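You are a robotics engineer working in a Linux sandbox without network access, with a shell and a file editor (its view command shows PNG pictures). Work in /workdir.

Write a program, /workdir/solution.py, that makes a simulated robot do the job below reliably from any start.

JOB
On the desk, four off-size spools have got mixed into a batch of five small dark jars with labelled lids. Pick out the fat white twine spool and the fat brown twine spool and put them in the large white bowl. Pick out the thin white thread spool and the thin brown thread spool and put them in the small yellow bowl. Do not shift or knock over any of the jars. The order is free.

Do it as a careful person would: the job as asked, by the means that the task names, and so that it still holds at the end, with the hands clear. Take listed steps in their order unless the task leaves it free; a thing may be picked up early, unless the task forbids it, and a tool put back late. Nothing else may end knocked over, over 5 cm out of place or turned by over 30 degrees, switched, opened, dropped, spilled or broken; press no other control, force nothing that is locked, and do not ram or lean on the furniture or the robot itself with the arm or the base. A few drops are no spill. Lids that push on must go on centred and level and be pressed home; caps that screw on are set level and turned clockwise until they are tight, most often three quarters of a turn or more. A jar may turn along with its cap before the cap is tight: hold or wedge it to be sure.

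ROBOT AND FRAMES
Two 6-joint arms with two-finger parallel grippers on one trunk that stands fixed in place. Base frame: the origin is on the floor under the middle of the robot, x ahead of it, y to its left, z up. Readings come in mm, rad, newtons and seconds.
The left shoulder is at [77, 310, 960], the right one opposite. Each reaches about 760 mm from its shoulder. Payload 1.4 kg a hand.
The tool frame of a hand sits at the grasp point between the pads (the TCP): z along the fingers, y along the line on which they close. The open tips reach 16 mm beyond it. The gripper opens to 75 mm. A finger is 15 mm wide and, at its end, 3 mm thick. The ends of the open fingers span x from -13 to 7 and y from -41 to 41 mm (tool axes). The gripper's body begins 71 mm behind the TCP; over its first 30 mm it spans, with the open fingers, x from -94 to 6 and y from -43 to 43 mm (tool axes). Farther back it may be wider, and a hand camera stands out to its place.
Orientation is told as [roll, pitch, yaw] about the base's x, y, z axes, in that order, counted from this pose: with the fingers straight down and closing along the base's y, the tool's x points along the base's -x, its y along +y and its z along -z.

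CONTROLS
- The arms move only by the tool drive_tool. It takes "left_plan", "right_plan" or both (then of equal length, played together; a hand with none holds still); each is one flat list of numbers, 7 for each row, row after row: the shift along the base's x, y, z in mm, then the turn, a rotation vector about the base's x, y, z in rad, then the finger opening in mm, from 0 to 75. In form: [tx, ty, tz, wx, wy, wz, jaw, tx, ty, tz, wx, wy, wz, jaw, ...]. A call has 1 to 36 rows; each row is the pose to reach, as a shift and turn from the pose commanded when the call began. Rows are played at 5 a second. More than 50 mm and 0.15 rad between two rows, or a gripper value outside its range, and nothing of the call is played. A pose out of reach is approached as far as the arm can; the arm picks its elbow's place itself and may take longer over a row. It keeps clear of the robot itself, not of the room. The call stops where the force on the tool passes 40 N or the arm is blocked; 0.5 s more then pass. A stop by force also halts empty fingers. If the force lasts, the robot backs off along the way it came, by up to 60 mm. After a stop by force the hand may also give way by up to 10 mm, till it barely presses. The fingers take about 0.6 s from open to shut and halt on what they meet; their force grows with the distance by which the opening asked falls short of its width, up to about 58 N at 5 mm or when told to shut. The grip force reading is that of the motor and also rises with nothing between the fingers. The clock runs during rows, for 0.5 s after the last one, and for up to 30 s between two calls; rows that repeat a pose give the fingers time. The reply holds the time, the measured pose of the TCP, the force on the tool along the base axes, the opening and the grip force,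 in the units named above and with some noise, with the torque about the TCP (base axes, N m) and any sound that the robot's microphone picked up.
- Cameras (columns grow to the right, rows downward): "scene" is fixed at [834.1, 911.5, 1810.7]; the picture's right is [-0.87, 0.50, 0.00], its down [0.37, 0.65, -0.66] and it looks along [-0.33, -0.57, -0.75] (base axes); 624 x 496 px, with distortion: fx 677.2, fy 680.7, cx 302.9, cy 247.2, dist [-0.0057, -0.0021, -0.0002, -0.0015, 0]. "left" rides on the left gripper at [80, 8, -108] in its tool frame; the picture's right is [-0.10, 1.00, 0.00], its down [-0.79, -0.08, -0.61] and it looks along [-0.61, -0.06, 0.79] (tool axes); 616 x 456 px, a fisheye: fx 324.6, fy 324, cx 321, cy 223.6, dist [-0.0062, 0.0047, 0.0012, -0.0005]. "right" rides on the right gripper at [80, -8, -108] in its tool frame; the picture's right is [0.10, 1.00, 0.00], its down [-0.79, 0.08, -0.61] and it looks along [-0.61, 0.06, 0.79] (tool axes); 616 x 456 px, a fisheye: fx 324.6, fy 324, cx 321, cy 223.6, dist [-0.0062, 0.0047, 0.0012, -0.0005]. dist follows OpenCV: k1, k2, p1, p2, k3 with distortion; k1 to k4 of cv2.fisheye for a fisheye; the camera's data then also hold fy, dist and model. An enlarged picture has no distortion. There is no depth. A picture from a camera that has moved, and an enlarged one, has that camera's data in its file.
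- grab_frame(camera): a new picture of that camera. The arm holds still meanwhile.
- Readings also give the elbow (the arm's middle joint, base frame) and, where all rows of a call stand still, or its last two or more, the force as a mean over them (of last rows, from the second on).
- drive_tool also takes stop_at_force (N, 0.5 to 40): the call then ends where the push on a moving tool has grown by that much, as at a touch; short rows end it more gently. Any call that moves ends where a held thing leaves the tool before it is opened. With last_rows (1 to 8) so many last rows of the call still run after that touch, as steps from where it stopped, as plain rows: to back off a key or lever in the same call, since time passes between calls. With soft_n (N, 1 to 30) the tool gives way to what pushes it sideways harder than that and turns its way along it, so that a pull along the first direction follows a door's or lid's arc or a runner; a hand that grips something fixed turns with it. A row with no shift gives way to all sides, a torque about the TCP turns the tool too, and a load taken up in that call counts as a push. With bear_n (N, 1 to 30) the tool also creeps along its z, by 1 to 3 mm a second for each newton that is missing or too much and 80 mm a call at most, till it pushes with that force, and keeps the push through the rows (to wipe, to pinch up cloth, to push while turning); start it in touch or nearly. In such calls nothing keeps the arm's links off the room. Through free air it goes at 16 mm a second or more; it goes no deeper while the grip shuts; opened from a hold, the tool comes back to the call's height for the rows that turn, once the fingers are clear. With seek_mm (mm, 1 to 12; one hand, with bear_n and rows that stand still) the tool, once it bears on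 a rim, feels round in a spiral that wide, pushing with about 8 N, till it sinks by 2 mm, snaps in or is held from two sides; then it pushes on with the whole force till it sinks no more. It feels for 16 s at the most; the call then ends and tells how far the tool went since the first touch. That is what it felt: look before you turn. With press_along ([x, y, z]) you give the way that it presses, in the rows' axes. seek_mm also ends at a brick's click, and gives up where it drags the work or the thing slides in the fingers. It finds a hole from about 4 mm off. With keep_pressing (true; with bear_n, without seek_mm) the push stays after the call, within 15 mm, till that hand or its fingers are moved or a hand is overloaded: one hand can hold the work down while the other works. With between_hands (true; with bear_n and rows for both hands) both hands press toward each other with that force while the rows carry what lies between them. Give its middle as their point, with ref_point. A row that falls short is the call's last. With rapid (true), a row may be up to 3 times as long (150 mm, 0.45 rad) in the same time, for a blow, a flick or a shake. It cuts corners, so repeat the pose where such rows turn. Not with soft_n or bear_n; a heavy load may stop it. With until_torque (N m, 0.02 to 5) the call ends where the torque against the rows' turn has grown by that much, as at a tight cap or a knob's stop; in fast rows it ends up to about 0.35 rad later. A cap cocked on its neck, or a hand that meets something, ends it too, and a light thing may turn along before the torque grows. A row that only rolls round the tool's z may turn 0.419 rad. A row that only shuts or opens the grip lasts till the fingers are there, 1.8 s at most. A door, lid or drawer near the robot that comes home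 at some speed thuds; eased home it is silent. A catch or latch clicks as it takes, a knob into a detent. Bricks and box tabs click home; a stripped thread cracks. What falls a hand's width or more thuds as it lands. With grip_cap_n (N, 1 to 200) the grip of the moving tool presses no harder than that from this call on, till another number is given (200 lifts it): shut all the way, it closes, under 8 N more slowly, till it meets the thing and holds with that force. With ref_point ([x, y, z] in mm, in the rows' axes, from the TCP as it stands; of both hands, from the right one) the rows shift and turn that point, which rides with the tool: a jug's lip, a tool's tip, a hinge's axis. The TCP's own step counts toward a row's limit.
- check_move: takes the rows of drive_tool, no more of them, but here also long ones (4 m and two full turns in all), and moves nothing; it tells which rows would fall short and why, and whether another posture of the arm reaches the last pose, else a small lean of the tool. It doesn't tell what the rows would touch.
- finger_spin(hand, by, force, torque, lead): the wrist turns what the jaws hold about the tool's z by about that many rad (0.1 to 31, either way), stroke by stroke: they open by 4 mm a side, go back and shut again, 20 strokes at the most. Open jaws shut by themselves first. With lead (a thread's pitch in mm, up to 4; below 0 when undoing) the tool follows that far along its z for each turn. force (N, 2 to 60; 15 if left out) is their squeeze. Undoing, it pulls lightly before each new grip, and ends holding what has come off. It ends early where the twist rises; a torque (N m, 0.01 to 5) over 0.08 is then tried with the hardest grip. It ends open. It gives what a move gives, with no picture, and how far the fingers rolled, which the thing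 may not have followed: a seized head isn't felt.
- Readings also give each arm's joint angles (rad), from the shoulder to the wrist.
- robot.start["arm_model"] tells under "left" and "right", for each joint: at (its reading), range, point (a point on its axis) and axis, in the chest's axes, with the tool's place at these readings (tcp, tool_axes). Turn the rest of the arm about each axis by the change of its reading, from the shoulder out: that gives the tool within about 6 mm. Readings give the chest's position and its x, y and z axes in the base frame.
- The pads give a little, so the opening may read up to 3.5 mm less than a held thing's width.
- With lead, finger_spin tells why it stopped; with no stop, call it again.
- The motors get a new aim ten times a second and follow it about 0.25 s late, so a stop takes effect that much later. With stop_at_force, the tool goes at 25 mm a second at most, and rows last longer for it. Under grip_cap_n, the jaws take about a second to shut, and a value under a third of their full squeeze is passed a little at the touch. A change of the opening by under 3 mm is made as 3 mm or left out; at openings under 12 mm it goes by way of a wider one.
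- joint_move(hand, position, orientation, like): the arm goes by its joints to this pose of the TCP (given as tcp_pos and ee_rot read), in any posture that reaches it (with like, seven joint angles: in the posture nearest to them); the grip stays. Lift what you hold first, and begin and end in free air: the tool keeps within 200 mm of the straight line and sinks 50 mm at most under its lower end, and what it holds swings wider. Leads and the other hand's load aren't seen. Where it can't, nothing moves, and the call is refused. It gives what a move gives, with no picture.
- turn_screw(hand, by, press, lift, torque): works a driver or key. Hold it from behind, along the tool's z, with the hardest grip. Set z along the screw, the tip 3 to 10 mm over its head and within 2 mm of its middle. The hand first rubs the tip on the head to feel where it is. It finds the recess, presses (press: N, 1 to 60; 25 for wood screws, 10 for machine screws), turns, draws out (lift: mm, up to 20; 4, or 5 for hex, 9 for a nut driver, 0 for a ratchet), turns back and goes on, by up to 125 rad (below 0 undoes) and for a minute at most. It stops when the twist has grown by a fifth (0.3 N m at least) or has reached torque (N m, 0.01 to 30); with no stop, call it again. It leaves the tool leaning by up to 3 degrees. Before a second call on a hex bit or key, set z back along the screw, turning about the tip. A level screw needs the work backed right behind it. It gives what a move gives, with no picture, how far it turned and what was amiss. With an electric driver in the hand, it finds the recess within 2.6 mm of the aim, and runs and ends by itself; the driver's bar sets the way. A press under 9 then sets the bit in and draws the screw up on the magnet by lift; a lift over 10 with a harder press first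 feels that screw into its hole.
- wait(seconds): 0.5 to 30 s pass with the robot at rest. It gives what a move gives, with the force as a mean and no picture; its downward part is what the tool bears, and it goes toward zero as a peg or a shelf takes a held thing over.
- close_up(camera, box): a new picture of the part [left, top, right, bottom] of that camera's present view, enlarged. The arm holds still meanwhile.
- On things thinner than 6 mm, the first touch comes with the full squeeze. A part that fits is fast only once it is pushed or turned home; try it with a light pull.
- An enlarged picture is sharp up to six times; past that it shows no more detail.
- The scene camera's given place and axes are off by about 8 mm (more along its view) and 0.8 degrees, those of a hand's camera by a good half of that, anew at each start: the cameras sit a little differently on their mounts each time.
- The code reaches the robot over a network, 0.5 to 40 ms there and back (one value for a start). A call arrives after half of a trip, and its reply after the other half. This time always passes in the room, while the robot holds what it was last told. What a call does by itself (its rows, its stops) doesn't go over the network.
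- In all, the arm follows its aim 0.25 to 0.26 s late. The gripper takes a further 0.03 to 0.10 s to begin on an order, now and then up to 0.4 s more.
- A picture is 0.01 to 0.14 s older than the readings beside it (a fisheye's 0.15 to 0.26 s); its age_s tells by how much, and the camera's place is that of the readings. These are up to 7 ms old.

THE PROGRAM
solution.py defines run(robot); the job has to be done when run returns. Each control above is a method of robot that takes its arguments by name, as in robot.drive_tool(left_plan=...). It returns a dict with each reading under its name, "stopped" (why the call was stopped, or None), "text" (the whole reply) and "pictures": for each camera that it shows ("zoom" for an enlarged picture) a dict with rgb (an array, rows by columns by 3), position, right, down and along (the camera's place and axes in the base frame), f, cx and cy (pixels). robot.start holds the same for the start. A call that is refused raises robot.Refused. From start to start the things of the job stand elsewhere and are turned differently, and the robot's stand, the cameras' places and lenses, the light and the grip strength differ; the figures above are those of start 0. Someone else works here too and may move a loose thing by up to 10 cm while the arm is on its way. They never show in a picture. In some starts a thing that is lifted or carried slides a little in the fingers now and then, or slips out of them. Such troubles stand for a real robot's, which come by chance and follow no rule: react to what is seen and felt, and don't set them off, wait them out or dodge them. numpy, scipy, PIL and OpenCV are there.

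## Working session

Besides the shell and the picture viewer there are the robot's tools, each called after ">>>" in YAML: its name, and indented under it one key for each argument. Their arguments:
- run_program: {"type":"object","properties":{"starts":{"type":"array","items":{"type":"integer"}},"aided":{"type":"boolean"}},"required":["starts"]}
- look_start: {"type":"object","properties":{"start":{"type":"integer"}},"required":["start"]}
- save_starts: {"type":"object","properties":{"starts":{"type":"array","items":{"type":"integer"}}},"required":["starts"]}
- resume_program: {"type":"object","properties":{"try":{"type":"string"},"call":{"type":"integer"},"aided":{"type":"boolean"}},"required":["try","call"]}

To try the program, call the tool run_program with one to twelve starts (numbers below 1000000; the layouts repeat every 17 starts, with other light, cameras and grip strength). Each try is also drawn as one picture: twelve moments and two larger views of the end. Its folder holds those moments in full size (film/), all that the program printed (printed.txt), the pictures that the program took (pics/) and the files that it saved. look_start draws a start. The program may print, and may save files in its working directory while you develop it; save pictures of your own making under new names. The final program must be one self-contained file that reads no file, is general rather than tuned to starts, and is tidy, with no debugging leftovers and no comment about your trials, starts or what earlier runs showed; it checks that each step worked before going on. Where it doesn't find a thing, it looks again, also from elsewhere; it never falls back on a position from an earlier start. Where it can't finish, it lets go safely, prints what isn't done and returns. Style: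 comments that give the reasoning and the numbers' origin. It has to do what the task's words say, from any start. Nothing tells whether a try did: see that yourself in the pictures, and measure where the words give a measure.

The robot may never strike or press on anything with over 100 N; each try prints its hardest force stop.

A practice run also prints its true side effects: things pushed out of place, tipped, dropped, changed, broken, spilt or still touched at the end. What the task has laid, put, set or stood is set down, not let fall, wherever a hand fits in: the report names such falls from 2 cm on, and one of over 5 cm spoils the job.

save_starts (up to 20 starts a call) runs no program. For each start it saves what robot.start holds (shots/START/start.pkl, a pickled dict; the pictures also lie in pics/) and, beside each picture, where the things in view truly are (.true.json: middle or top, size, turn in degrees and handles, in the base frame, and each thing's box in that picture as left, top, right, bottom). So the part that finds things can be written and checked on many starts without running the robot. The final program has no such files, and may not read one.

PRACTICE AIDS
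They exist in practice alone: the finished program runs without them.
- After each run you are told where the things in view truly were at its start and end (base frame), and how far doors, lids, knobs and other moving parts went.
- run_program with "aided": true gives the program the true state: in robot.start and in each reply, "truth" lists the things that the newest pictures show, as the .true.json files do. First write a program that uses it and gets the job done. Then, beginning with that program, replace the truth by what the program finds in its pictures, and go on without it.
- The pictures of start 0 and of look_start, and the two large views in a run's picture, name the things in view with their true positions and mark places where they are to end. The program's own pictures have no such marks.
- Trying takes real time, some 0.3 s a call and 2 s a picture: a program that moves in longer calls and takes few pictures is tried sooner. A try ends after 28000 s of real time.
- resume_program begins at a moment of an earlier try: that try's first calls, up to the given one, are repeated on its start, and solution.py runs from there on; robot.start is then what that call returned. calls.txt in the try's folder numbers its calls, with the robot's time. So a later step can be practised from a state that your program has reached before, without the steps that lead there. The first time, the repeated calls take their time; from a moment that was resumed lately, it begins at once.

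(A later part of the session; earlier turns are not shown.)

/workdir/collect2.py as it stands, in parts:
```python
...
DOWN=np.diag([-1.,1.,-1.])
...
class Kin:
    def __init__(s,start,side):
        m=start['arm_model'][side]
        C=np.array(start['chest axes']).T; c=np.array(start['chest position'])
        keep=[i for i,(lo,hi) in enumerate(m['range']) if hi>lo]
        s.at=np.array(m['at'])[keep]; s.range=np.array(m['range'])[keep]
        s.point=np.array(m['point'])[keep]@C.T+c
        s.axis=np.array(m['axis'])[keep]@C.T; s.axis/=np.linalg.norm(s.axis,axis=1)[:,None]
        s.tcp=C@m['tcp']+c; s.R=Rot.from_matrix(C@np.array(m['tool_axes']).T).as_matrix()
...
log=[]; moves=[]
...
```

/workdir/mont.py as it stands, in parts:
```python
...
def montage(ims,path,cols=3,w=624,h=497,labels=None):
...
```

>>> run_program:
  starts: [0,3,4,9,11,13,14,16]
  aided: true

```text
start 0: the program ran to its end; ended at 60 s after 56 calls; force stops 0; side effects: none; picture: runs/005_start0/film.png
truly, at the start (base frame, mm): twine spool middle [501.0, 60.0, 822.0], turned 0.0 degrees; bowl middle [638.0, 266.0, 786.0], turned 82.0 degrees; twine spool middle [533.0, -53.0, 822.0], turned 66.0 degrees; thread spool middle [518.0, 8.0, 817.0], turned -171.0 degrees; glazed bowl middle [549.0, -277.0, 786.0], turned -100.0 degrees; thread spool middle [593.0, -109.0, 817.0], turned -175.0 degrees; sequin jar middle [619.0, -41.0, 816.0], turned -161.0 degrees
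truly, at the end (base frame, mm): twine spool middle [501.0, 60.0, 822.0], turned 0.0 degrees; bowl middle [638.0, 266.0, 786.0], turned 82.0 degrees; twine spool middle [536.0, -64.0, 822.0], turned 63.0 degrees; thread spool middle [518.0, 8.0, 817.0], turned -171.0 degrees; glazed bowl middle [549.0, -277.0, 786.0], turned -100.0 degrees; thread spool middle [593.0, -109.0, 817.0], turned -175.0 degrees; sequin jar middle [619.0, -41.0, 816.0], turned -161.0 degrees; floor lamp power button middle [564.0, -560.0, 985.0], slid to -0.0 (shut 0.0, open 2.0); floor lamp neck middle [548.0, -551.0, 1210.0], turned to -0.0 degrees (shut -100.0, open 0.0)
truly, parts that move: floor lamp power button slides from 0 (shut) to 2 (open) mm: -0 at the start, -0 to -0 on the way, -0 at the end; floor lamp neck turns from -100 (shut) to 0 (open) degrees: -0 at the start, -0 to -0 on the way, -0 at the end

start 3: the program ran to its end; ended at 57 s after 56 calls; force stops 0; side effects: none; picture: runs/005_start3/film.png
truly, at the start (base frame, mm): twine spool middle [501.0, 10.0, 822.0], turned 0.0 degrees; bowl middle [542.0, 254.0, 786.0], turned -119.0 degrees; twine spool middle [502.0, -56.0, 822.0], turned 14.0 degrees; thread spool middle [511.0, -125.0, 817.0], turned 16.0 degrees; glazed bowl middle [530.0, -328.0, 786.0], turned 108.0 degrees; thread spool middle [585.0, -156.0, 817.0], turned 131.0 degrees; sequin jar middle [749.0, -53.0, 816.0], turned 5.0 degrees; sequin jar middle [660.0, -170.0, 816.0], turned 0.0 degrees; sequin jar middle [610.0, 15.0, 816.0], turned 0.0 degrees; pocket folder middle [630.0, -100.0, 776.0], turned -91.0 degrees; pocket folder middle [635.0, -75.0, 788.0], turned -83.0 degrees; pocket folder middle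 [640.0, -85.0, 782.0], turned -87.0 degrees; pocket folder middle [640.0, -105.0, 770.0], turned -85.0 degrees; pocket folder middle [645.0, -115.0, 764.0], turned -93.0 degrees; bead jar middle [690.0, -80.0, 816.0], turned 0.0 degrees; tab box middle [700.0, -295.0, 787.0], turned -80.0 degrees
truly, at the end (base frame, mm): twine spool middle [501.0, 10.0, 822.0], turned 0.0 degrees; bowl middle [542.0, 254.0, 786.0], turned -119.0 degrees; twine spool middle [502.0, -56.0, 822.0], turned 14.0 degrees; thread spool middle [511.0, -125.0, 817.0], turned 16.0 degrees; glazed bowl middle [530.0, -328.0, 786.0], turned 108.0 degrees; thread spool middle [585.0, -156.0, 817.0], turned 131.0 degrees; sequin jar middle [749.0, -53.0, 816.0], turned 5.0 degrees; floor lamp power button middle [564.0, -610.0, 985.0], slid to -0.0 (shut 0.0, open 2.0); floor lamp neck middle [548.0, -601.0, 1210.0], turned to -0.0 degrees (shut -100.0, open 0.0)
truly, parts that move: floor lamp power button slides from 0 (shut) to 2 (open) mm: -0 at the start, -0 to -0 on the way, -0 at the end; floor lamp neck turns from -100 (shut) to 0 (open) degrees: -0 at the start, -0 to -0 on the way, -0 at the end

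start 4: the program ran to its end; ended at 57 s after 56 calls; force stops 0; side effects: none; picture: runs/005_start4/film.png
truly, at the start (base frame, mm): twine spool middle [551.0, 60.0, 822.0], turned 0.0 degrees; bowl middle [543.0, 350.0, 786.0], turned -81.0 degrees; twine spool middle [570.0, -39.0, 822.0], turned -130.0 degrees; thread spool middle [558.0, -102.0, 817.0], turned 5.0 degrees; glazed bowl middle [552.0, -281.0, 786.0], turned -100.0 degrees; thread spool middle [633.0, -124.0, 817.0], turned -82.0 degrees; sequin jar middle [645.0, -58.0, 816.0], turned 107.0 degrees
truly, at the end (base frame, mm): twine spool middle [551.0, 60.0, 822.0], turned 0.0 degrees; bowl middle [543.0, 350.0, 786.0], turned -81.0 degrees; twine spool middle [570.0, -39.0, 822.0], turned -130.0 degrees; thread spool middle [604.0, -80.0, 817.0], turned 3.0 degrees; glazed bowl middle [552.0, -281.0, 786.0], turned -100.0 degrees; thread spool middle [633.0, -124.0, 817.0], turned -82.0 degrees; sequin jar middle [645.0, -58.0, 816.0], turned 107.0 degrees; floor lamp power button middle [614.0, -560.0, 985.0], slid to -0.0 (shut 0.0, open 2.0); floor lamp neck middle [598.0, -551.0, 1210.0], turned to -0.0 degrees (shut -100.0, open 0.0)
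truly, parts that move: floor lamp power button slides from 0 (shut) to 2 (open) mm: -0 at the start, -0 to -0 on the way, -0 at the end; floor lamp neck turns from -100 (shut) to 0 (open) degrees: -0 at the start, -0 to -0 on the way, -0 at the end

start 9: the program ran to its end; ended at 55 s after 56 calls; force stops 0; side effects: none; picture: runs/005_start9/film.png
truly, at the start (base frame, mm): twine spool middle [501.0, 60.0, 822.0], turned 0.0 degrees; bowl middle [485.0, 244.0, 786.0], turned 3.0 degrees; twine spool middle [512.0, -24.0, 822.0], turned 123.0 degrees; thread spool middle [517.0, -107.0, 817.0], turned 122.0 degrees; glazed bowl middle [525.0, -287.0, 786.0], turned 46.0 degrees; thread spool middle [571.0, -129.0, 817.0], turned 111.0 degrees; sequin jar middle [587.0, -51.0, 816.0], turned 14.0 degrees; sequin jar middle [660.0, -120.0, 816.0], turned 0.0 degrees; pocket folder middle [630.0, -50.0, 776.0], turned -91.0 degrees; pocket folder middle [635.0, -25.0, 788.0], turned -83.0 degrees; pocket folder middle [640.0, -35.0, 782.0], turned -87.0 degrees; pocket folder middle [640.0, -55.0, 770.0], turned -85.0 degrees; sequin jar middle [610.0, 65.0, 816.0], turned 0.0 degrees
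truly, at the end (base frame, mm): twine spool middle [501.0, 60.0, 822.0], turned 0.0 degrees; bowl middle [485.0, 244.0, 786.0], turned 3.0 degrees; twine spool middle [512.0, -24.0, 822.0], turned 123.0 degrees; thread spool middle [517.0, -107.0, 817.0], turned 122.0 degrees; glazed bowl middle [525.0, -287.0, 786.0], turned 46.0 degrees; thread spool middle [571.0, -129.0, 817.0], turned 111.0 degrees; sequin jar middle [587.0, -51.0, 816.0], turned 14.0 degrees; floor lamp neck middle [548.0, -551.0, 1210.0], turned to -0.0 degrees (shut -100.0, open 0.0)
truly, parts that move: floor lamp power button slides from 0 (shut) to 2 (open) mm: -0 at the start, -0 to -0 on the way, -0 at the end; floor lamp neck turns from -100 (shut) to 0 (open) degrees: -0 at the start, -0 to -0 on the way, -0 at the end

start 11: the program ran to its end; ended at 56 s after 56 calls; force stops 0; side effects: none; picture: runs/005_start11/film.png
truly, at the start (base frame, mm): twine spool middle [501.0, 10.0, 822.0], turned 0.0 degrees; bowl middle [483.0, 224.0, 786.0], turned 136.0 degrees; twine spool middle [502.0, -72.0, 822.0], turned 9.0 degrees; thread spool middle [551.0, -162.0, 817.0], turned -180.0 degrees; glazed bowl middle [590.0, -355.0, 786.0], turned 81.0 degrees; thread spool middle [599.0, -167.0, 817.0], turned 22.0 degrees; sequin jar middle [612.0, -42.0, 816.0], turned 165.0 degrees; sequin jar middle [610.0, 15.0, 816.0], turned 0.0 degrees; pocket folder middle [630.0, -100.0, 776.0], turned -91.0 degrees; sequin jar middle [660.0, -170.0, 816.0], turned 0.0 degrees; pocket folder middle [635.0, -75.0, 788.0], turned -83.0 degrees; pocket folder middle [640.0, -85.0, 782.0], turned -87.0 degrees; pocket folder middle [640.0, -105.0, 770.0],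 turned -85.0 degrees; pocket folder middle [645.0, -115.0, 764.0], turned -93.0 degrees
truly, at the end (base frame, mm): twine spool middle [501.0, 10.0, 822.0], turned 0.0 degrees; bowl middle [483.0, 224.0, 786.0], turned 136.0 degrees; twine spool middle [502.0, -72.0, 822.0], turned 9.0 degrees; thread spool middle [551.0, -162.0, 817.0], turned -180.0 degrees; glazed bowl middle [590.0, -355.0, 786.0], turned 81.0 degrees; thread spool middle [599.0, -167.0, 817.0], turned 22.0 degrees; sequin jar middle [612.0, -42.0, 816.0], turned 165.0 degrees; floor lamp power button middle [564.0, -610.0, 985.0], slid to -0.0 (shut 0.0, open 2.0); floor lamp neck middle [548.0, -601.0, 1210.0], turned to -0.0 degrees (shut -100.0, open 0.0)
truly, parts that move: floor lamp power button slides from 0 (shut) to 2 (open) mm: -0 at the start, -0 to -0 on the way, -0 at the end; floor lamp neck turns from -100 (shut) to 0 (open) degrees: -0 at the start, -0 to -0 on the way, -0 at the end

start 13: the program ran to its end; ended at 58 s after 56 calls; force stops 0; side effects: none; picture: runs/005_start13/film.png
truly, at the start (base frame, mm): twine spool middle [501.0, 110.0, 822.0], turned 0.0 degrees; bowl middle [604.0, 333.0, 786.0], turned -92.0 degrees; twine spool middle [510.0, 35.0, 822.0], turned 0.0 degrees; thread spool middle [556.0, -62.0, 817.0], turned 122.0 degrees; glazed bowl middle [449.0, -254.0, 786.0], turned -94.0 degrees; thread spool middle [634.0, 46.0, 817.0], turned 160.0 degrees; sequin jar middle [573.0, 24.0, 816.0], turned -17.0 degrees; sequin jar middle [610.0, 115.0, 816.0], turned 0.0 degrees; pocket folder middle [630.0, 0.0, 776.0], turned -91.0 degrees; sequin jar middle [660.0, -70.0, 816.0], turned 0.0 degrees; pocket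 folder middle [635.0, 25.0, 788.0], turned -83.0 degrees; pocket folder middle [640.0, 15.0, 782.0], turned -87.0 degrees; pocket folder middle [640.0, -5.0, 770.0], turned -85.0 degrees
truly, at the end (base frame, mm): twine spool middle [501.0, 110.0, 822.0], turned 0.0 degrees; bowl middle [604.0, 333.0, 786.0], turned -92.0 degrees; twine spool middle [510.0, 35.0, 822.0], turned 0.0 degrees; thread spool middle [556.0, -62.0, 817.0], turned 122.0 degrees; glazed bowl middle [449.0, -254.0, 786.0], turned -94.0 degrees; thread spool middle [634.0, 46.0, 817.0], turned 160.0 degrees; sequin jar middle [573.0, 24.0, 816.0], turned -17.0 degrees; floor lamp power button middle [564.0, -510.0, 985.0], slid to -0.0 (shut 0.0, open 2.0); floor lamp neck middle [548.0, -501.0, 1210.0], turned to -0.0 degrees (shut -100.0, open 0.0)
truly, parts that move: floor lamp power button slides from 0 (shut) to 2 (open) mm: -0 at the start, -0 to -0 on the way, -0 at the end; floor lamp neck turns from -100 (shut) to 0 (open) degrees: -0 at the start, -0 to -0 on the way, -0 at the end

start 14: the program ran to its end; ended at 59 s after 56 calls; force stops 0; side effects: none; picture: runs/005_start14/film.png
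truly, at the start (base frame, mm): twine spool middle [551.0, 60.0, 822.0], turned 0.0 degrees; bowl middle [517.0, 313.0, 786.0], turned 178.0 degrees; twine spool middle [586.0, -18.0, 822.0], turned -28.0 degrees; thread spool middle [576.0, -144.0, 817.0], turned 10.0 degrees; glazed bowl middle [510.0, -306.0, 786.0], turned -176.0 degrees; thread spool middle [608.0, -86.0, 817.0], turned 97.0 degrees; sequin jar middle [673.0, -22.0, 816.0], turned 116.0 degrees; sequin jar middle [660.0, 65.0, 816.0], turned 0.0 degrees; pocket folder middle [680.0, -50.0, 776.0], turned -91.0 degrees; sequin jar middle [710.0, -120.0, 816.0], turned 0.0 degrees; pocket folder middle [685.0, -25.0, 788.0], turned -83.0 degrees; pocket folder middle [690.0, -35.0, 782.0], turned -87.0 degrees
truly, at the end (base frame, mm): twine spool middle [551.0, 60.0, 822.0], turned 0.0 degrees; bowl middle [517.0, 313.0, 786.0], turned 178.0 degrees; twine spool middle [586.0, -18.0, 822.0], turned -28.0 degrees; thread spool middle [576.0, -144.0, 817.0], turned 10.0 degrees; glazed bowl middle [510.0, -306.0, 786.0], turned -176.0 degrees; thread spool middle [608.0, -86.0, 817.0], turned 97.0 degrees; sequin jar middle [673.0, -22.0, 816.0], turned 116.0 degrees; floor lamp neck middle [598.0, -551.0, 1210.0], turned to -0.0 degrees (shut -100.0, open 0.0)
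truly, parts that move: floor lamp power button slides from 0 (shut) to 2 (open) mm: -0 at the start, -0 to -0 on the way, -0 at the end; floor lamp neck turns from -100 (shut) to 0 (open) degrees: -0 at the start, -0 to -0 on the way, -0 at the end

start 16: the program ran to its end; ended at 55 s after 56 calls; force stops 0; side effects: none; picture: runs/005_start16/film.png
truly, at the start (base frame, mm): twine spool middle [501.0, 60.0, 822.0], turned 0.0 degrees; bowl middle [557.0, 266.0, 786.0], turned -64.0 degrees; twine spool middle [519.0, -22.0, 822.0], turned 17.0 degrees; thread spool middle [516.0, -95.0, 817.0], turned -14.0 degrees; glazed bowl middle [543.0, -301.0, 786.0], turned 33.0 degrees; thread spool middle [598.0, -123.0, 817.0], turned 1.0 degrees; sequin jar middle [592.0, 1.0, 816.0], turned -60.0 degrees; sequin jar middle [660.0, -120.0, 816.0], turned 0.0 degrees; pocket folder middle [630.0, -50.0, 776.0], turned -91.0 degrees; pocket folder middle [635.0, -25.0, 788.0], turned -83.0 degrees; pocket folder middle [640.0, -35.0, 782.0], turned -87.0 degrees; pocket folder middle [640.0, -55.0, 770.0], turned -85.0 degrees; sequin jar middle [610.0, 65.0, 816.0], turned 0.0 degrees; pocket folder middle [645.0, -65.0, 764.0], turned -93.0 degrees
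truly, at the end (base frame, mm): twine spool middle [501.0, 60.0, 822.0], turned 0.0 degrees; bowl middle [557.0, 266.0, 786.0], turned -64.0 degrees; twine spool middle [519.0, -22.0, 822.0], turned 17.0 degrees; thread spool middle [516.0, -95.0, 817.0], turned -14.0 degrees; glazed bowl middle [543.0, -301.0, 786.0], turned 33.0 degrees; thread spool middle [598.0, -123.0, 817.0], turned 1.0 degrees; sequin jar middle [592.0, 1.0, 816.0], turned -60.0 degrees; floor lamp neck middle [548.0, -551.0, 1210.0], turned to -0.0 degrees (shut -100.0, open 0.0)
truly, parts that move: floor lamp power button slides from 0 (shut) to 2 (open) mm: -0 at the start, -0 to -0 on the way, -0 at the end; floor lamp neck turns from -100 (shut) to 0 (open) degrees: -0 at the start, -0 to -0 on the way, -0 at the end
```

```bash
cd /workdir; python3 -c "
import pickle
for n in (0,4):
    D=pickle.load(open(f'runs/005_start{n}/log.pkl','rb'))
    for l in D['log']:
        print(n,l['cam'],l['tag'],l['read'] and (l['read']['t'],l['read'][l['cam']+'_tcp_pos']),[t['centre'][:2] for t in l['truth'] if 'spool' in t['name']])
" | cut -c1-150
cat > vis.py <<'EOF'
import cv2
import numpy as np
from scipy.spatial.transform import Rotation as Rot

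UP = np.array([0., 0., 1.])
DESK_Z, FOLDER_Z = 760., 791.


def unit(v):
    return v / np.maximum(np.linalg.norm(v, axis=-1, keepdims=True), 1e-9)


def dot(a, b):
    return (a * b).sum(-1)


class Shape:
    """A solid of revolution. profile: (radius, height, edge) from the foot up and over the top."""

    def __init__(self, profile, step):
        self.profile = np.array([p[:2] for p in profile], float)
        self.marks = [p[2:] for p in profile]
        self.radius, self.height = self.profile.max(0)
        self.step = step
        along = unit(np.diff(self.profile, axis=0))
        self.normals = np.stack([along[:, 1], -along[:, 0]], 1)

    def outline(self, foot, axis, eye, coarse=1.):
        """Edges seen from eye, for n poses: places, tangents, outward ways (n, m, 3), seen (n, m), polarity (m)."""
        to_eye = eye - foot
        eye_h = dot(to_eye, axis)[:, None]
        flat = to_eye - eye_h * axis
        eye_r = np.linalg.norm(flat, axis=1)[:, None] + 1e-6
        e1 = unit(flat)
        e2 = np.cross(axis, e1)
        n = len(foot)
        parts = []
        step = self.step * coarse
        for k, ((r, h), mark) in enumerate(zip(self.profile, self.marks)):
            if not mark:
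                continue
            ring, wall = mark
            if ring is not None:
                count = max(8, int(2 * np.pi * r / step))
                phi = np.tile(2 * np.pi * (np.arange(count) + .5) / count, (n, 1))
                front = [nr * (eye_r * np.cos(phi) - r) + nh * (eye_h - h) > 0.08 * np.hypot(eye_r, eye_h - h) * c
                         for (nr, nh), c in zip(self.normals[k - 1:k + 1], (0, 0))]
                kind, polarity = ring
                seen = front[0] != front[1] if kind == 'rim' else front[0] | front[1]
                parts.append((r + 0 * phi, h + 0 * phi, phi, seen, polarity + 0 * phi[0], np.tile([0., 0., 1.], (count, 1))))
            if wall is not None:
                nr, nh = self.normals[k]
                r1, h1 = self.profile[k + 1]
                cos = (r * nr - nh * (eye_h - h)) / (nr * eye_r)
                count = max(1, int(np.hypot(r1 - r, h1 - h) / step))
                t = np.tile((np.arange(count) + .5) / count, 2)
                phi = np.arccos(np.clip(cos, -1, 1)) * np.repeat([-1, 1], count)
                parts.append((r + (r1 - r) * t + 0 * phi, h + (h1 - h) * t + 0 * phi, phi, (abs(cos) < .95) & (t > 0),
                              wall + 0 * t, np.tile([-nh, nr, 0.], (2 * count, 1))))
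        r, h, phi, seen = (np.hstack([p[i] for p in parts]) for i in range(4))
        polarity = np.hstack([p[4] for p in parts])
        way = np.vstack([p[5] for p in parts])
        c, s = np.cos(phi)[..., None], np.sin(phi)[..., None]
        out = c * e1[:, None] + s * e2[:, None]
        round_ = c * e2[:, None] - s * e1[:, None]
        place = foot[:, None] + h[..., None] * axis[:, None] + r[..., None] * out
        tangent = way[:, :1] * out + way[:, 1:2] * axis[:, None] + way[:, 2:] * round_
        return place, tangent, out, seen, polarity


RIM, LINE = 'rim', 'line'
JAR = Shape([(0, 0), (19, 0), (19, 39), (20.2, 39, None, -1), (20.2, 51, (RIM, -1), None), (13.2, 51, (LINE, 1), None), (0, 51)], 5)
def thread(wall):
    return Shape([(0, 0), (13.4, 0, (RIM, 1), None), (13.4, 3), (11.8, 3, None, wall), (11.8, 49), (13.4, 49), (13.4, 52, (LINE, 1), None), (0, 52)], 3.5)
def twine(core):
    return Shape([(0, 0), (21, 0, (RIM, 0), None), (23.8, 3, (RIM, 0), 0), (23.8, 53, (RIM, 0), None), (20, 58, (RIM, 0), None), (11.2, 58), (11.2, 62, (LINE, core), None), (0, 62)], 5)
WHITE_BOWL = Shape([(0, 0), (45, 0), (94, 46), (94, 52, (LINE, 0), None), (0, 52)], 8)
YELLOW_BOWL = Shape([(0, 0), (30, 0), (59.5, 46), (59.5, 51, (LINE, 0), None), (0, 51)], 6)
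SHAPES = {'jar': JAR, 'white thread': thread(0), 'brown thread': thread(0), 'white twine': twine(0), 'brown twine': twine(0),
          'white bowl': WHITE_BOWL, 'yellow bowl': YELLOW_BOWL}


class Thing:
    def __init__(self, kind, foot, axis=UP):
        self.kind, self.shape = kind, SHAPES[kind]
        self.foot, self.axis = np.array(foot, float), np.array(axis, float)

    @property
    def middle(self):
        return self.foot + self.axis * self.shape.height / 2

    @property
    def solid(self):
        return self.foot, self.axis, self.shape.height, self.shape.radius


def blocked(solid, points, eye):
    """Whether the cylinder stands between each point and the eye."""
    foot, axis, length, radius = solid
    p, d = points - foot, eye - points
    ph, dh = p @ axis, d @ axis
    dh = np.where(abs(dh) < 1e-6, 1e-6, dh)
    t0, t1 = -ph / dh, (length - ph) / dh
    lo, hi = np.maximum(np.minimum(t0, t1), 0), np.minimum(np.maximum(t0, t1), 1)
    pd, dd = dot(p, d) - ph * dh, dot(d, d) - dh * dh
    t = np.minimum(np.maximum(-pd / np.maximum(dd, 1e-6), lo), hi)
    return (lo < hi) & (dot(p, p) - ph * ph + 2 * t * pd + t * t * dd < radius ** 2)


class View:
    def __init__(self, picture):
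        self.rgb = picture['rgb']
        self.eye = np.array(picture['position'], float)
        self.axes = Rot.from_matrix(np.array([picture[k] for k in ('right', 'down', 'along')]).T).as_matrix()
        self.f = np.array([picture['f'], picture.get('fy', picture['f'])])
        self.centre = np.array([picture['cx'], picture['cy']])
        self.fisheye = picture['dist'] if picture.get('model') == 'fisheye' else None
        self.lab = cv2.cvtColor(cv2.GaussianBlur(self.rgb.astype(np.float32) / 255, (0, 0), .7), cv2.COLOR_RGB2Lab)
        self.clear = np.ones(self.rgb.shape[:2], np.float32)
        self.solids = []

    def lens(self, c):
        if self.fisheye is None:
            return self.centre + self.f * c[..., :2] / np.maximum(c[..., 2:], 1)
        r = np.hypot(c[..., 0], c[..., 1]) + 1e-9
        angle = np.arctan2(r, c[..., 2])
        bent = angle * np.polyval([*self.fisheye[::-1], 1], angle ** 2)
        return self.centre + self.f * c[..., :2] * (bent / r)[..., None]

    def project(self, points):
        return self.lens((points - self.eye) @ self.axes)

    def edge_pixels(self, place, tangent, out):
        uv = self.project(place)
        t = unit(self.project(place + tangent) - uv)
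        normal = np.stack([t[..., 1], -t[..., 0]], -1)
        return uv, normal * np.sign(dot(normal, self.project(place + out) - uv))[..., None]


def sample(image, uv, border=cv2.BORDER_CONSTANT):
    flat = uv.reshape(-1, 2).astype(np.float32)
    rows = -(-len(flat) // 1024)
    got = cv2.remap(image, np.resize(flat, (max(rows, 1), 1024, 2)), None, cv2.INTER_LINEAR, borderMode=border)
    return got.reshape(-1, *image.shape[2:])[:len(flat)].reshape(uv.shape[:-1] + image.shape[2:])
EOF
cat > data.py <<'EOF'
import pickle,glob,numpy as np
from vis import *
BROWN={}
def load(pat='runs/00[35]_start*/log.pkl'):
    out=[]
    for f in sorted(glob.glob(pat)):
        D=pickle.load(open(f,'rb')); n=int(f.split('start')[1].split('/')[0]); D['n']=n; out.append(D)
    return out
def things(D,l):
    T0=D['start']['truth']; T=l['truth']
    w=np.array(T0[0]['centre'][:2])
    J=[w+d for d in ([189,-90],[189,5],[109,5],[159,-180])]
    for t in T0:
        if 'jar' in t['name'] and min(np.linalg.norm(j-t['centre'][:2]) for j in J)>3: J.append(np.array(t['centre'][:2]))
    out=[Thing('jar',[*j,791]) for j in J]
    names={0:'white twine',1:'white bowl',2:'brown twine',3:'brown thread',4:'yellow bowl',5:'white thread'}
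    for i,k in names.items():
        t=T[i] if len(T)>i and T[i]['name']==T0[i]['name'] else T0[i]
        out.append(Thing(k,[*t['centre'][:2],t['foot_top_z'][0]]))
    return out
def draw(v,TT,scale=1,col=(0,255,0),im=None):
    if im is None: im=cv2.resize(v.rgb,None,fx=scale,fy=scale,interpolation=cv2.INTER_CUBIC)
    for t in TT:
        P,T,O,S,pol=t.shape.outline(t.foot[None],t.axis[None],v.eye)
        P=P[S]
        ok=np.ones(len(P),bool)
        for u in TT:
            if u is not t and 'bowl' not in u.kind: ok&=~blocked(u.solid,P,v.eye)
        for uv in v.project(P[ok]):
            if np.all(abs(uv)<3000): cv2.circle(im,tuple(np.round(((uv+.5)*scale-.5)*16).astype(int)),16,col,-1,cv2.LINE_AA,4)
    return im
EOF
```

```text
0 scene full None [[501.0, 60.0], [533.0, -53.0], [518.0, 8.0], [593.0, -109.0]]
0 scene mat None [[501.0, 60.0], [533.0, -53.0], [518.0, 8.0], [593.0, -109.0]]
0 left survey (10.5, [464.1, 60.6, 966.2]) [[501.0, 60.0], [533.0, -53.0], [518.0, 8.0], [593.0, -109.0]]
0 left high (12.7, [484.0, 69.0, 913.5]) [[501.0, 60.0], [533.0, -53.0], [518.0, 8.0], [593.0, -109.0]]
0 left low (14.8, [499.5, 61.4, 888.8]) [[501.0, 60.0], [533.0, -53.0], [518.0, 8.0], [593.0, -109.0]]
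0 left high (19.2, [517.0, -40.1, 932.9]) [[501.0, 60.0], [533.0, -53.0], [518.0, 8.0], [593.0, -109.0]]
0 left low (21.3, [535.6, -54.4, 878.2]) [[501.0, 60.0], [533.0, -53.0], [518.0, 8.0], [593.0, -109.0]]
0 left bowl (27.4, [639.5, 268.7, 907.9]) [[501.0, 60.0], [533.0, -53.0], [518.0, 8.0], [593.0, -109.0]]
0 scene bowl None [[501.0, 60.0], [533.0, -53.0], [518.0, 8.0], [593.0, -109.0]]
0 right survey (38.0, [482.9, -95.0, 964.7]) [[501.0, 60.0], [533.0, -53.0], [518.0, 8.0], [593.0, -109.0]]
0 right high (40.5, [502.2, -1.9, 922.7]) [[501.0, 60.0], [533.0, -53.0], [518.0, 8.0], [593.0, -109.0]]
0 right low (42.5, [516.1, 8.1, 877.8]) [[501.0, 60.0], [533.0, -53.0], [518.0, 8.0], [593.0, -109.0]]
0 right high (47.4, [572.6, -115.7, 925.8]) [[501.0, 60.0], [536.0, -64.0], [518.0, 8.0], [593.0, -109.0]]
0 right low (49.4, [592.2, -108.7, 884.4]) [[501.0, 60.0], [536.0, -64.0], [518.0, 8.0], [593.0, -109.0]]
0 right bowl (54.3, [551.3, -277.3, 907.5]) [[501.0, 60.0], [536.0, -64.0], [518.0, 8.0], [593.0, -109.0]]
0 scene bowl None [[501.0, 60.0], [536.0, -64.0], [518.0, 8.0], [593.0, -109.0]]
4 scene full None [[551.0, 60.0], [570.0, -39.0], [558.0, -102.0], [633.0, -124.0]]
4 scene mat None [[551.0, 60.0], [570.0, -39.0], [558.0, -102.0], [633.0, -124.0]]
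4 left survey (9.8, [472.2, 78.6, 966.3]) [[551.0, 60.0], [570.0, -39.0], [558.0, -102.0], [633.0, -124.0]]
4 left high (12.1, [531.4, 66.2, 921.8]) [[551.0, 60.0], [570.0, -39.0], [558.0, -102.0], [633.0, -124.0]]
4 left low (14.1, [548.6, 62.0, 874.5]) [[551.0, 60.0], [570.0, -39.0], [558.0, -102.0], [633.0, -124.0]]
4 left high (18.4, [553.5, -24.7, 934.2]) [[551.0, 60.0], [570.0, -39.0], [558.0, -102.0], [633.0, -124.0]]
4 left low (20.6, [566.4, -38.3, 873.5]) [[551.0, 60.0], [570.0, -39.0], [558.0, -102.0], [633.0, -124.0]]
4 left bowl (26.7, [545.0, 349.4, 915.7]) [[551.0, 60.0], [570.0, -39.0], [558.0, -102.0], [633.0, -124.0]]
4 scene bowl None [[551.0, 60.0], [570.0, -39.0], [558.0, -102.0], [633.0, -124.0]]
4 right survey (36.2, [487.2, -106.4, 961.2]) [[551.0, 60.0], [570.0, -39.0], [558.0, -102.0], [633.0, -124.0]]
4 right high (38.6, [540.1, -105.6, 910.8]) [[551.0, 60.0], [570.0, -39.0], [604.0, -80.0], [633.0, -124.0]]
4 right low (40.6, [558.8, -101.4, 892.0]) [[551.0, 60.0], [570.0, -39.0], [604.0, -80.0], [633.0, -124.0]]
4 right high (44.7, [609.8, -130.4, 928.7]) [[551.0, 60.0], [570.0, -39.0], [604.0, -80.0], [633.0, -124.0]]
4 right low (47.2, [635.2, -124.9, 879.0]) [[551.0, 60.0], [570.0, -39.0], [604.0, -80.0], [633.0, -124.0]]
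4 right bowl (51.9, [551.5, -280.4, 898.4]) [[551.0, 60.0], [570.0, -39.0], [604.0, -80.0], [633.0, -124.0]]
4 scene bowl None [[551.0, 60.0], [570.0, -39.0], [604.0, -80.0], [633.0, -124.0]]
```

```bash
cd /workdir; cat >> vis.py <<'EOF'


def edge_field(view, blur):
    """Per pixel: the way an edge runs (doubled angle) and the way brightness falls, both scaled to about 1."""
    gx = cv2.Sobel(view.lab, cv2.CV_32F, 1, 0, scale=1 / 8)
    gy = cv2.Sobel(view.lab, cv2.CV_32F, 0, 1, scale=1 / 8)
    xx, yy, xy = (gx * gx).sum(2), (gy * gy).sum(2), (gx * gy).sum(2)
    energy = xx + yy
    total = energy + 1.5 ** 2
    crest = np.sqrt(energy / (cv2.dilate(energy, np.ones((5, 5))) + 1e-3))
    field = np.dstack([(xx - yy) / total, 2 * xy / total, gx[..., 0] / np.sqrt(total), gy[..., 0] / np.sqrt(total)]) * crest[..., None]
    return cv2.GaussianBlur(field, (0, 0), blur) if blur else field


def edge_support(field, uv, normal, polarity):
    f = sample(field, uv)
    nx, ny = normal[..., 0], normal[..., 1]
    plain = f[..., 0] * (nx * nx - ny * ny) + f[..., 1] * 2 * nx * ny
    signed = -(f[..., 2] * nx + f[..., 3] * ny) * polarity
    return np.where(polarity == 0, plain, (plain + signed) / 2)


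def seen_edges(view, things, others=()):
    parts = []
    for i, thing in enumerate(things):
        place, tangent, out, seen, polarity = thing.shape.outline(thing.foot[None], thing.axis[None], view.eye)
        seen = seen[0]
        for other in [*things, *others]:
            if other is not thing and 'bowl' not in other.kind:
                seen &= ~blocked(other.solid, place[0], view.eye)
        parts.append((place[0][seen], tangent[0][seen], out[0][seen], polarity[seen], np.full(seen.sum(), i)))
    return [np.concatenate(p) for p in zip(*parts)]


def move_camera(view, change, pivot):
    turn = Rot.from_rotvec(change[3:]).as_matrix()
    view.eye = pivot + turn @ (view.eye - pivot) + change[:3]
    view.axes = turn @ view.axes


def search_camera(view, edges, pivot, spread, rng=np.random.default_rng(0)):
    place, tangent, out, polarity = edges[:4]
    _, normal = view.edge_pixels(place, tangent, out)
    fields = {b: edge_field(view, b) * view.clear[..., None] for b in (6, 4, 2.5, 1.5)}
    pool = rng.normal(size=(4000, 6)) * spread
    for blur in (6, 4, 4, 2.5, 2.5, 1.5, 1.5):
        turn = Rot.from_rotvec(pool[:, 3:]).as_matrix()
        local = ((place - pivot - pool[:, None, :3]) @ turn + pivot - view.eye) @ view.axes
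        score = edge_support(fields[blur], view.lens(local), normal, polarity).mean(1) * blur
        score *= np.exp(-.01 * ((pool / spread) ** 2).sum(1))
        best = pool[np.argsort(-score)[:60]]
        a, b, c = rng.integers(len(best), size=(3, 900))
        pool = np.vstack([best, best[a // 2] + .5 * (best[b] - best[c]) + rng.normal(size=(900, 6)) * spread * .01 * blur])
    move_camera(view, best[0], pivot)
    return best[0]


def nearest_edges(view, uv, normal, polarity, reach):
    offsets = np.arange(-reach - 1.5, reach + 1.6, .5)
    line = sample(view.lab, uv[:, None] + offsets[:, None] * normal[:, None], cv2.BORDER_REPLICATE)
    step = (line[:, 4:] - line[:, :-4]) / 2
    strength = np.linalg.norm(step, axis=2) * (step[..., 0] * polarity[:, None] <= 0)
    offsets = offsets[3:-3]
    left, mid, right = strength[:, :-2], strength[:, 1:-1], strength[:, 2:]
    merit = (mid >= left) * (mid > right) * mid / (mid + 4) * np.exp(-2 * (offsets / reach) ** 2)
    pick = np.arange(len(uv)), merit.argmax(1)
    shift = offsets[pick[1]] + .25 * (right - left)[pick] / np.maximum((2 * mid - left - right)[pick], 1e-3)
    return shift, (merit[pick] > 0) * mid[pick] ** 2 / (mid[pick] ** 2 + 2 ** 2)


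def refine(view, things, pivot, spread, slack, reaches=(5, 4, 3, 3, 2, 2)):
    n = len(things)
    sigma = np.concatenate([spread, np.ravel(slack)]) + 1e-6
    total = np.zeros(6 + 4 * n)
    for reach in reaches:
        place, tangent, out, polarity, owner = seen_edges(view, things)
        uv, normal = view.edge_pixels(place, tangent, out)
        shift, weight = nearest_edges(view, uv, normal, polarity, reach)
        weight = weight * (sample(view.clear, uv) > .99)
        g = np.stack([dot(view.project(place + e) - uv, normal) for e in np.eye(3)], 1)
        J = np.zeros((len(place), n, 4))
        middles = np.array([t.middle for t in things])
        J[np.arange(len(place)), owner] = np.c_[g, np.cross(place - middles[owner], g)[:, 2]]
        J = np.c_[-g, -np.cross(place - pivot, g), J.reshape(len(place), -1)]
        change = np.zeros_like(total)
        for _ in range(3):
            w = weight / (1 + ((shift - J @ change) / (.35 * reach)) ** 2) / 1.5 ** 2
            H = J.T @ (w[:, None] * J) + np.diag(sigma ** -2.)
            change = np.linalg.solve(H, J.T @ (w * shift) - total / sigma ** 2)
        total += change
        move_camera(view, change[:6], pivot)
        for thing, c in zip(things, change[6:].reshape(n, 4)):
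            middle = thing.middle + c[:3]
            thing.axis = Rot.from_rotvec(c[3] * UP).apply(thing.axis)
            thing.foot = middle - thing.axis * thing.shape.height / 2
    view.dbg = place, shift, weight, owner, polarity, g, out
    good = weight * (abs(shift) < 1.2)
    count = sample(view.clear, uv) > .99
    return np.array([good[owner == i].sum() / max(count[owner == i].sum(), 1) for i in range(n)]), np.sqrt(np.diag(np.linalg.inv(H)))
EOF
cat > t1.py <<'EOF'
from data import *; from mont import *; from kin import *
import time
np.set_printoptions(precision=1,suppress=True,linewidth=200)
def handmask(v,P,R,jaw):
    for sg in(-1,1):
        pts=np.array([[x,sg*(jaw/2+y),16-s] for s,xs,t in((0,(-6,6),3),(28,(-30,6),7),(76,(-95,6),24),(90,(-95,6),24)) for x in xs for y in (0,t)])
        cv2.fillConvexPoly(v.clear,cv2.convexHull(v.project(P+pts@R.T).astype(np.int32)),0)
    v.clear[335:]=0
    v.clear=cv2.erode(v.clear,np.ones((15,15)),borderValue=0)
ims=[];res=[]
for D in load():
    for l in D['log']:
        if l['tag']=='full': continue
        v=View(l['pic']); TT=things(D,l)
        e0,a0=v.eye.copy(),v.axes.copy()
        t0=time.time()
        if l['cam']=='scene':
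            pivot=np.array([580,0,800.]); spread=np.array([12,12,12,.01,.01,.01])
        else:
            r=l['read']; s=l['cam']; pivot=np.array(r[s+'_tcp_pos']); R=Rot.from_euler('xyz',r[s+'_ee_rot']).as_matrix()@DOWN
            handmask(v,pivot,R,r[s+'_gripper_width']); spread=np.array([7,7,7,.05,.05,.05])
        search_camera(v,seen_edges(v,TT),pivot,spread)
        sup,sd=refine(v,TT,pivot,spread,[[.4,.4,.1,0]]*len(TT))
        turn=v.axes@a0.T; dp=v.eye+turn@(pivot-e0)-pivot; w=np.degrees(Rot.from_matrix(turn).as_rotvec())
        l['fit']=(v.eye,v.axes); l['dbg']=v.dbg; l['TT']=TT
        if D['n'] in(0,11,14,8): print(D['n'],l['cam'],l['tag'],'dp',dp,'rot',w,'sd',sd[:3],np.degrees(sd[3:6]),'sup %.2f'%sup[sup>0].mean(),'%.1fs'%(time.time()-t0))
        if D['n']==11: ims.append(draw(v,TT))
        res.append((D['n'],l))
pickle.dump(res,open('tmp/fits.pkl','wb'))
montage(ims[:12],'tmp/a.png',4,480,370)
EOF
python3 t1.py
```

```text
8 scene mat dp [-6.3 -6.5 24.7] rot [-1.   0.5 -0.6] sd [0.5 1.  1.4] [0.1 0.2 0.1] sup 0.86 0.9s
8 left survey dp [ 9.1 -6.  -4.1] rot [ 2.4 -2.7 -1.6] sd [0.8 0.6 0.6] [0.1 0.2 0.1] sup 0.75 1.0s
8 left high dp [  7.3 -10.2  -2.5] rot [ 2.5 -3.  -0.6] sd [0.5 0.4 0.5] [0.1 0.1 0.1] sup 0.67 1.2s
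8 left low dp [ 7.5 -9.7 -1.9] rot [ 2.3 -3.3 -0.6] sd [0.5 0.4 0.5] [0.1 0.1 0.1] sup 0.67 1.1s
8 left high dp [  5.6 -11.7   0.7] rot [ 2.2 -3.3  0.1] sd [0.4 0.4 0.4] [0.1 0.1 0.1] sup 0.76 1.1s
8 left low dp [  4.9 -12.7  -0.5] rot [ 2.1 -3.4 -0.2] sd [0.4 0.4 0.3] [0.1 0.1 0.1] sup 0.75 1.0s
8 left bowl dp [ 5.6 -4.   1. ] rot [ 3.6 -1.9 -0.8] sd [0.8 0.6 0.4] [0.1 0.2 0.1] sup 0.58 1.1s
8 scene bowl dp [-6.9 -6.6 20.1] rot [-0.5  0.1 -0. ] sd [0.9 0.6 1.4] [0.2 0.3 0.2] sup 0.98 0.9s
8 right survey dp [-7.6 -4.8 -2. ] rot [0.4 2.  0.2] sd [0.7 0.5 0.5] [0.1 0.2 0.1] sup 0.73 1.1s
8 right high dp [-8.1 -1.4 -4.1] rot [0.5 1.9 0.6] sd [0.4 0.4 0.3] [0.1 0.1 0.1] sup 0.68 1.0s
8 right low dp [-8.  -1.1 -3.3] rot [0.5 2.  0.6] sd [0.4 0.3 0.3] [0.1 0.1 0.1] sup 0.67 1.0s
8 right high dp [-7.  -4.1 -6.3] rot [0.3 1.8 0.3] sd [0.5 0.4 0.4] [0.1 0.2 0.1] sup 0.74 1.1s
8 right low dp [-7.  -4.4 -5.5] rot [0.4 1.8 0.5] sd [0.3 0.3 0.3] [0.1 0.1 0.1] sup 0.76 1.1s
8 right bowl dp [-6.   4.  -4.1] rot [1.3 1.6 0.6] sd [0.5 0.5 0.4] [0.1 0.2 0.1] sup 0.71 1.1s
8 scene bowl dp [ -9.5 -10.2  21.8] rot [-1.   0.1 -0.3] sd [1.6 2.1 3. ] [0.2 0.2 0.2] sup 0.78 1.1s
0 scene mat dp [ 4.6 -8.9 -1.4] rot [-0.9  0.2  0.1] sd [0.5 1.6 1.7] [0.1 0.2 0.1] sup 0.76 1.1s
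0 left survey dp [-5.5  2.6  2. ] rot [0.2 0.8 4.5] sd [0.6 0.5 0.8] [0.1 0.2 0.1] sup 0.73 1.0s
0 left high dp [-6.3  0.7 -0.9] rot [-0.7  1.   4.2] sd [0.5 0.4 0.6] [0.1 0.1 0.1] sup 0.68 0.9s
0 left low dp [-7.5  1.9  0.7] rot [-0.7  1.1  4. ] sd [0.5 0.4 0.4] [0.1 0.1 0.1] sup 0.66 0.9s
0 left high dp [-5.4  3.1 -2.6] rot [-1.2  1.9  4.2] sd [0.4 0.4 0.4] [0.1 0.2 0.1] sup 0.75 1.2s
0 left low dp [-5.9  3.5 -2.7] rot [-1.1  1.8  4.3] sd [0.4 0.3 0.2] [0.1 0.1 0.1] sup 0.69 0.9s
0 left bowl dp [-4.7 -2.4 -0.6] rot [-1.5  0.7  3.9] sd [1.2 0.6 0.3] [0.1 0.3 0.2] sup 0.76 1.1s
0 scene bowl dp [ 3.7 -8.6 -2.4] rot [-0.3  0.5 -0. ] sd [2.7 1.5 1.3] [0.3 0.3 0.6] sup 0.88 0.8s
0 right survey dp [-2.1 -6.7 -4.6] rot [-0.4  4.4 -4.5] sd [0.6 0.5 0.5] [0.1 0.2 0.1] sup 0.75 1.0s
0 right high dp [ -0.2 -10.2  -9.5] rot [-0.5  5.1 -3.7] sd [0.4 0.4 0.4] [0.1 0.1 0.1] sup 0.72 1.1s
0 right low dp [  0.3 -10.9  -9.5] rot [-0.6  5.1 -3.8] sd [0.3 0.3 0.3] [0.1 0.1 0.1] sup 0.71 1.0s
0 right high dp [-1.4 -4.2 -9.3] rot [ 1.2  5.1 -3.3] sd [0.5 0.3 0.3] [0.1 0.1 0.1] sup 0.74 1.0s
0 right low dp [-1.4 -4.6 -9. ] rot [ 1.2  5.1 -3.3] sd [0.4 0.3 0.2] [0.1 0.1 0.1] sup 0.73 1.0s
0 right bowl dp [ 1.   2.2 -6.8] rot [ 2.5  4.6 -3.6] sd [0.7 0.5 0.4] [0.1 0.3 0.1] sup 0.74 1.0s
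0 scene bowl dp [  3.8 -14.1  -5.8] rot [-0.9  0.2  0.1] sd [0.7 2.3 2.2] [0.1 0.2 0.1] sup 0.84 0.9s
11 scene mat dp [ 11.7  -4.5 -14.6] rot [ 0.3  0.1 -0. ] sd [0.4 1.4 1. ] [0.1 0.1 0.1] sup 0.70 1.0s
11 left survey dp [-2.3  3.5  6.1] rot [-0.3  0.2  3.3] sd [0.8 0.6 0.9] [0.1 0.3 0.1] sup 0.73 0.9s
11 left high dp [-4.7  2.1  5.5] rot [-0.7  0.9  2.8] sd [0.5 0.4 0.6] [0.1 0.2 0.1] sup 0.70 1.1s
11 left low dp [-4.3 -0.   4.4] rot [-1.2  0.9  3.2] sd [0.5 0.4 0.5] [0.1 0.2 0.1] sup 0.61 0.9s
11 left high dp [-3.6  4.   3.5] rot [-1.2  1.1  3.1] sd [0.5 0.4 0.5] [0.1 0.2 0.1] sup 0.69 0.9s
11 left low dp [-2.7  4.1  3.8] rot [-1.2  1.2  3.2] sd [0.4 0.3 0.3] [0.1 0.1 0.1] sup 0.72 1.1s
11 left bowl dp [-3.4  0.1  6.5] rot [-1.2  0.2  2.9] sd [0.8 0.5 0.3] [0.1 0.2 0.1] sup 0.67 0.9s
11 scene bowl dp [ 11.   -6.2 -15.9] rot [ 0.6 -0.1 -0.1] sd [2.2 1.3 0.6] [0.2 0.2 0.6] sup 0.86 1.0s
11 right survey dp [0.1 2.1 3.1] rot [ 1.4 -0.7 -0. ] sd [0.5 0.4 0.4] [0.1 0.2 0.1] sup 0.80 1.0s
11 right high dp [-0.3  3.6  3.9] rot [ 1.3 -0.6  0.5] sd [0.4 0.4 0.3] [0.1 0.1 0.1] sup 0.77 1.2s
11 right low dp [-1.4  3.8  5. ] rot [ 1.1 -0.6  0.4] sd [0.4 0.3 0.3] [0.1 0.1 0.1] sup 0.78 1.0s
11 right high dp [-0.8  4.   4.5] rot [ 1.1 -0.7  0.5] sd [0.5 0.4 0.3] [0.1 0.2 0.1] sup 0.80 1.1s
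11 right low dp [-1.1  3.   4.7] rot [ 1.1 -0.6  0.4] sd [0.4 0.3 0.2] [0.1 0.2 0.1] sup 0.84 0.9s
11 right bowl dp [1.9 1.9 4.2] rot [ 1.1 -1.3  0.5] sd [0.9 0.6 0.5] [0.2 0.3 0.2] sup 0.87 0.9s
11 scene bowl dp [ 12.   -7.1 -15.7] rot [0.4 0.  0.1] sd [0.7 2.1 1.5] [0.1 0.1 0.1] sup 0.67 0.9s
14 scene mat dp [  6.5 -10.8  -1.7] rot [-0.7 -0.5 -0.5] sd [0.3 1.  1. ] [0.2 0.2 0.1] sup 0.87 0.9s
14 left survey dp [0.4 4.3 6.1] rot [ 1.2  0.5 -2.3] sd [0.7 0.6 0.8] [0.1 0.2 0.1] sup 0.67 0.9s
14 left high dp [-2.9  3.3  3.1] rot [ 1.6  0.1 -2.3] sd [0.5 0.4 0.6] [0.1 0.2 0.1] sup 0.70 0.9s
14 left low dp [-3.   2.2  2.6] rot [ 1.6  0.1 -2.3] sd [0.5 0.4 0.4] [0.1 0.1 0.1] sup 0.70 1.0s
14 left high dp [-2.3  5.9 -0.3] rot [ 2.3 -0.2 -1.8] sd [0.5 0.4 0.4] [0.1 0.1 0.1] sup 0.79 0.9s
14 left low dp [-2.3  6.5 -0.4] rot [ 2.1 -0.3 -2.1] sd [0.4 0.3 0.2] [0.1 0.1 0.1] sup 0.70 0.9s
14 left bowl dp [-5.7 -1.   5.3] rot [ 1.2  0.5 -2.2] sd [0.7 0.5 0.3] [0.1 0.2 0.1] sup 0.70 0.9s
14 scene bowl dp [ 6.9 -9.2 -3.2] rot [-0.  -1.2 -0.1] sd [0.8 1.7 1.8] [0.1 0.2 0.1] sup 0.65 0.7s
14 right survey dp [-2.6 -1.4  6. ] rot [ 0.4 -0.8  1.2] sd [0.6 0.5 0.6] [0.1 0.2 0.1] sup 0.71 0.9s
14 right high dp [-4.3 -1.7  5.1] rot [ 0.1 -1.   1.6] sd [0.5 0.4 0.5] [0.1 0.2 0.1] sup 0.80 0.9s
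14 right low dp [-4.9 -1.6  5.1] rot [-0.1 -1.   1.6] sd [0.4 0.4 0.4] [0.1 0.2 0.1] sup 0.74 0.9s
14 right high dp [-4.  -3.7  4.1] rot [-0.2 -1.2  1.3] sd [0.5 0.4 0.5] [0.1 0.1 0.1] sup 0.77 1.0s
14 right low dp [-3.7 -4.3  4. ] rot [-0.2 -1.1  1.4] sd [0.4 0.3 0.3] [0.1 0.1 0.1] sup 0.71 0.9s
14 right bowl dp [-3.2 -1.9  5.8] rot [-0.2 -1.1  1.6] sd [0.7 0.5 0.5] [0.1 0.2 0.1] sup 0.66 1.0s
14 scene bowl dp [ 6.3 -8.5 -5.8] rot [-0.5 -0.7 -0.8] sd [1.  0.8 1.4] [0.3 0.3 0.2] sup 0.82 0.8s
```

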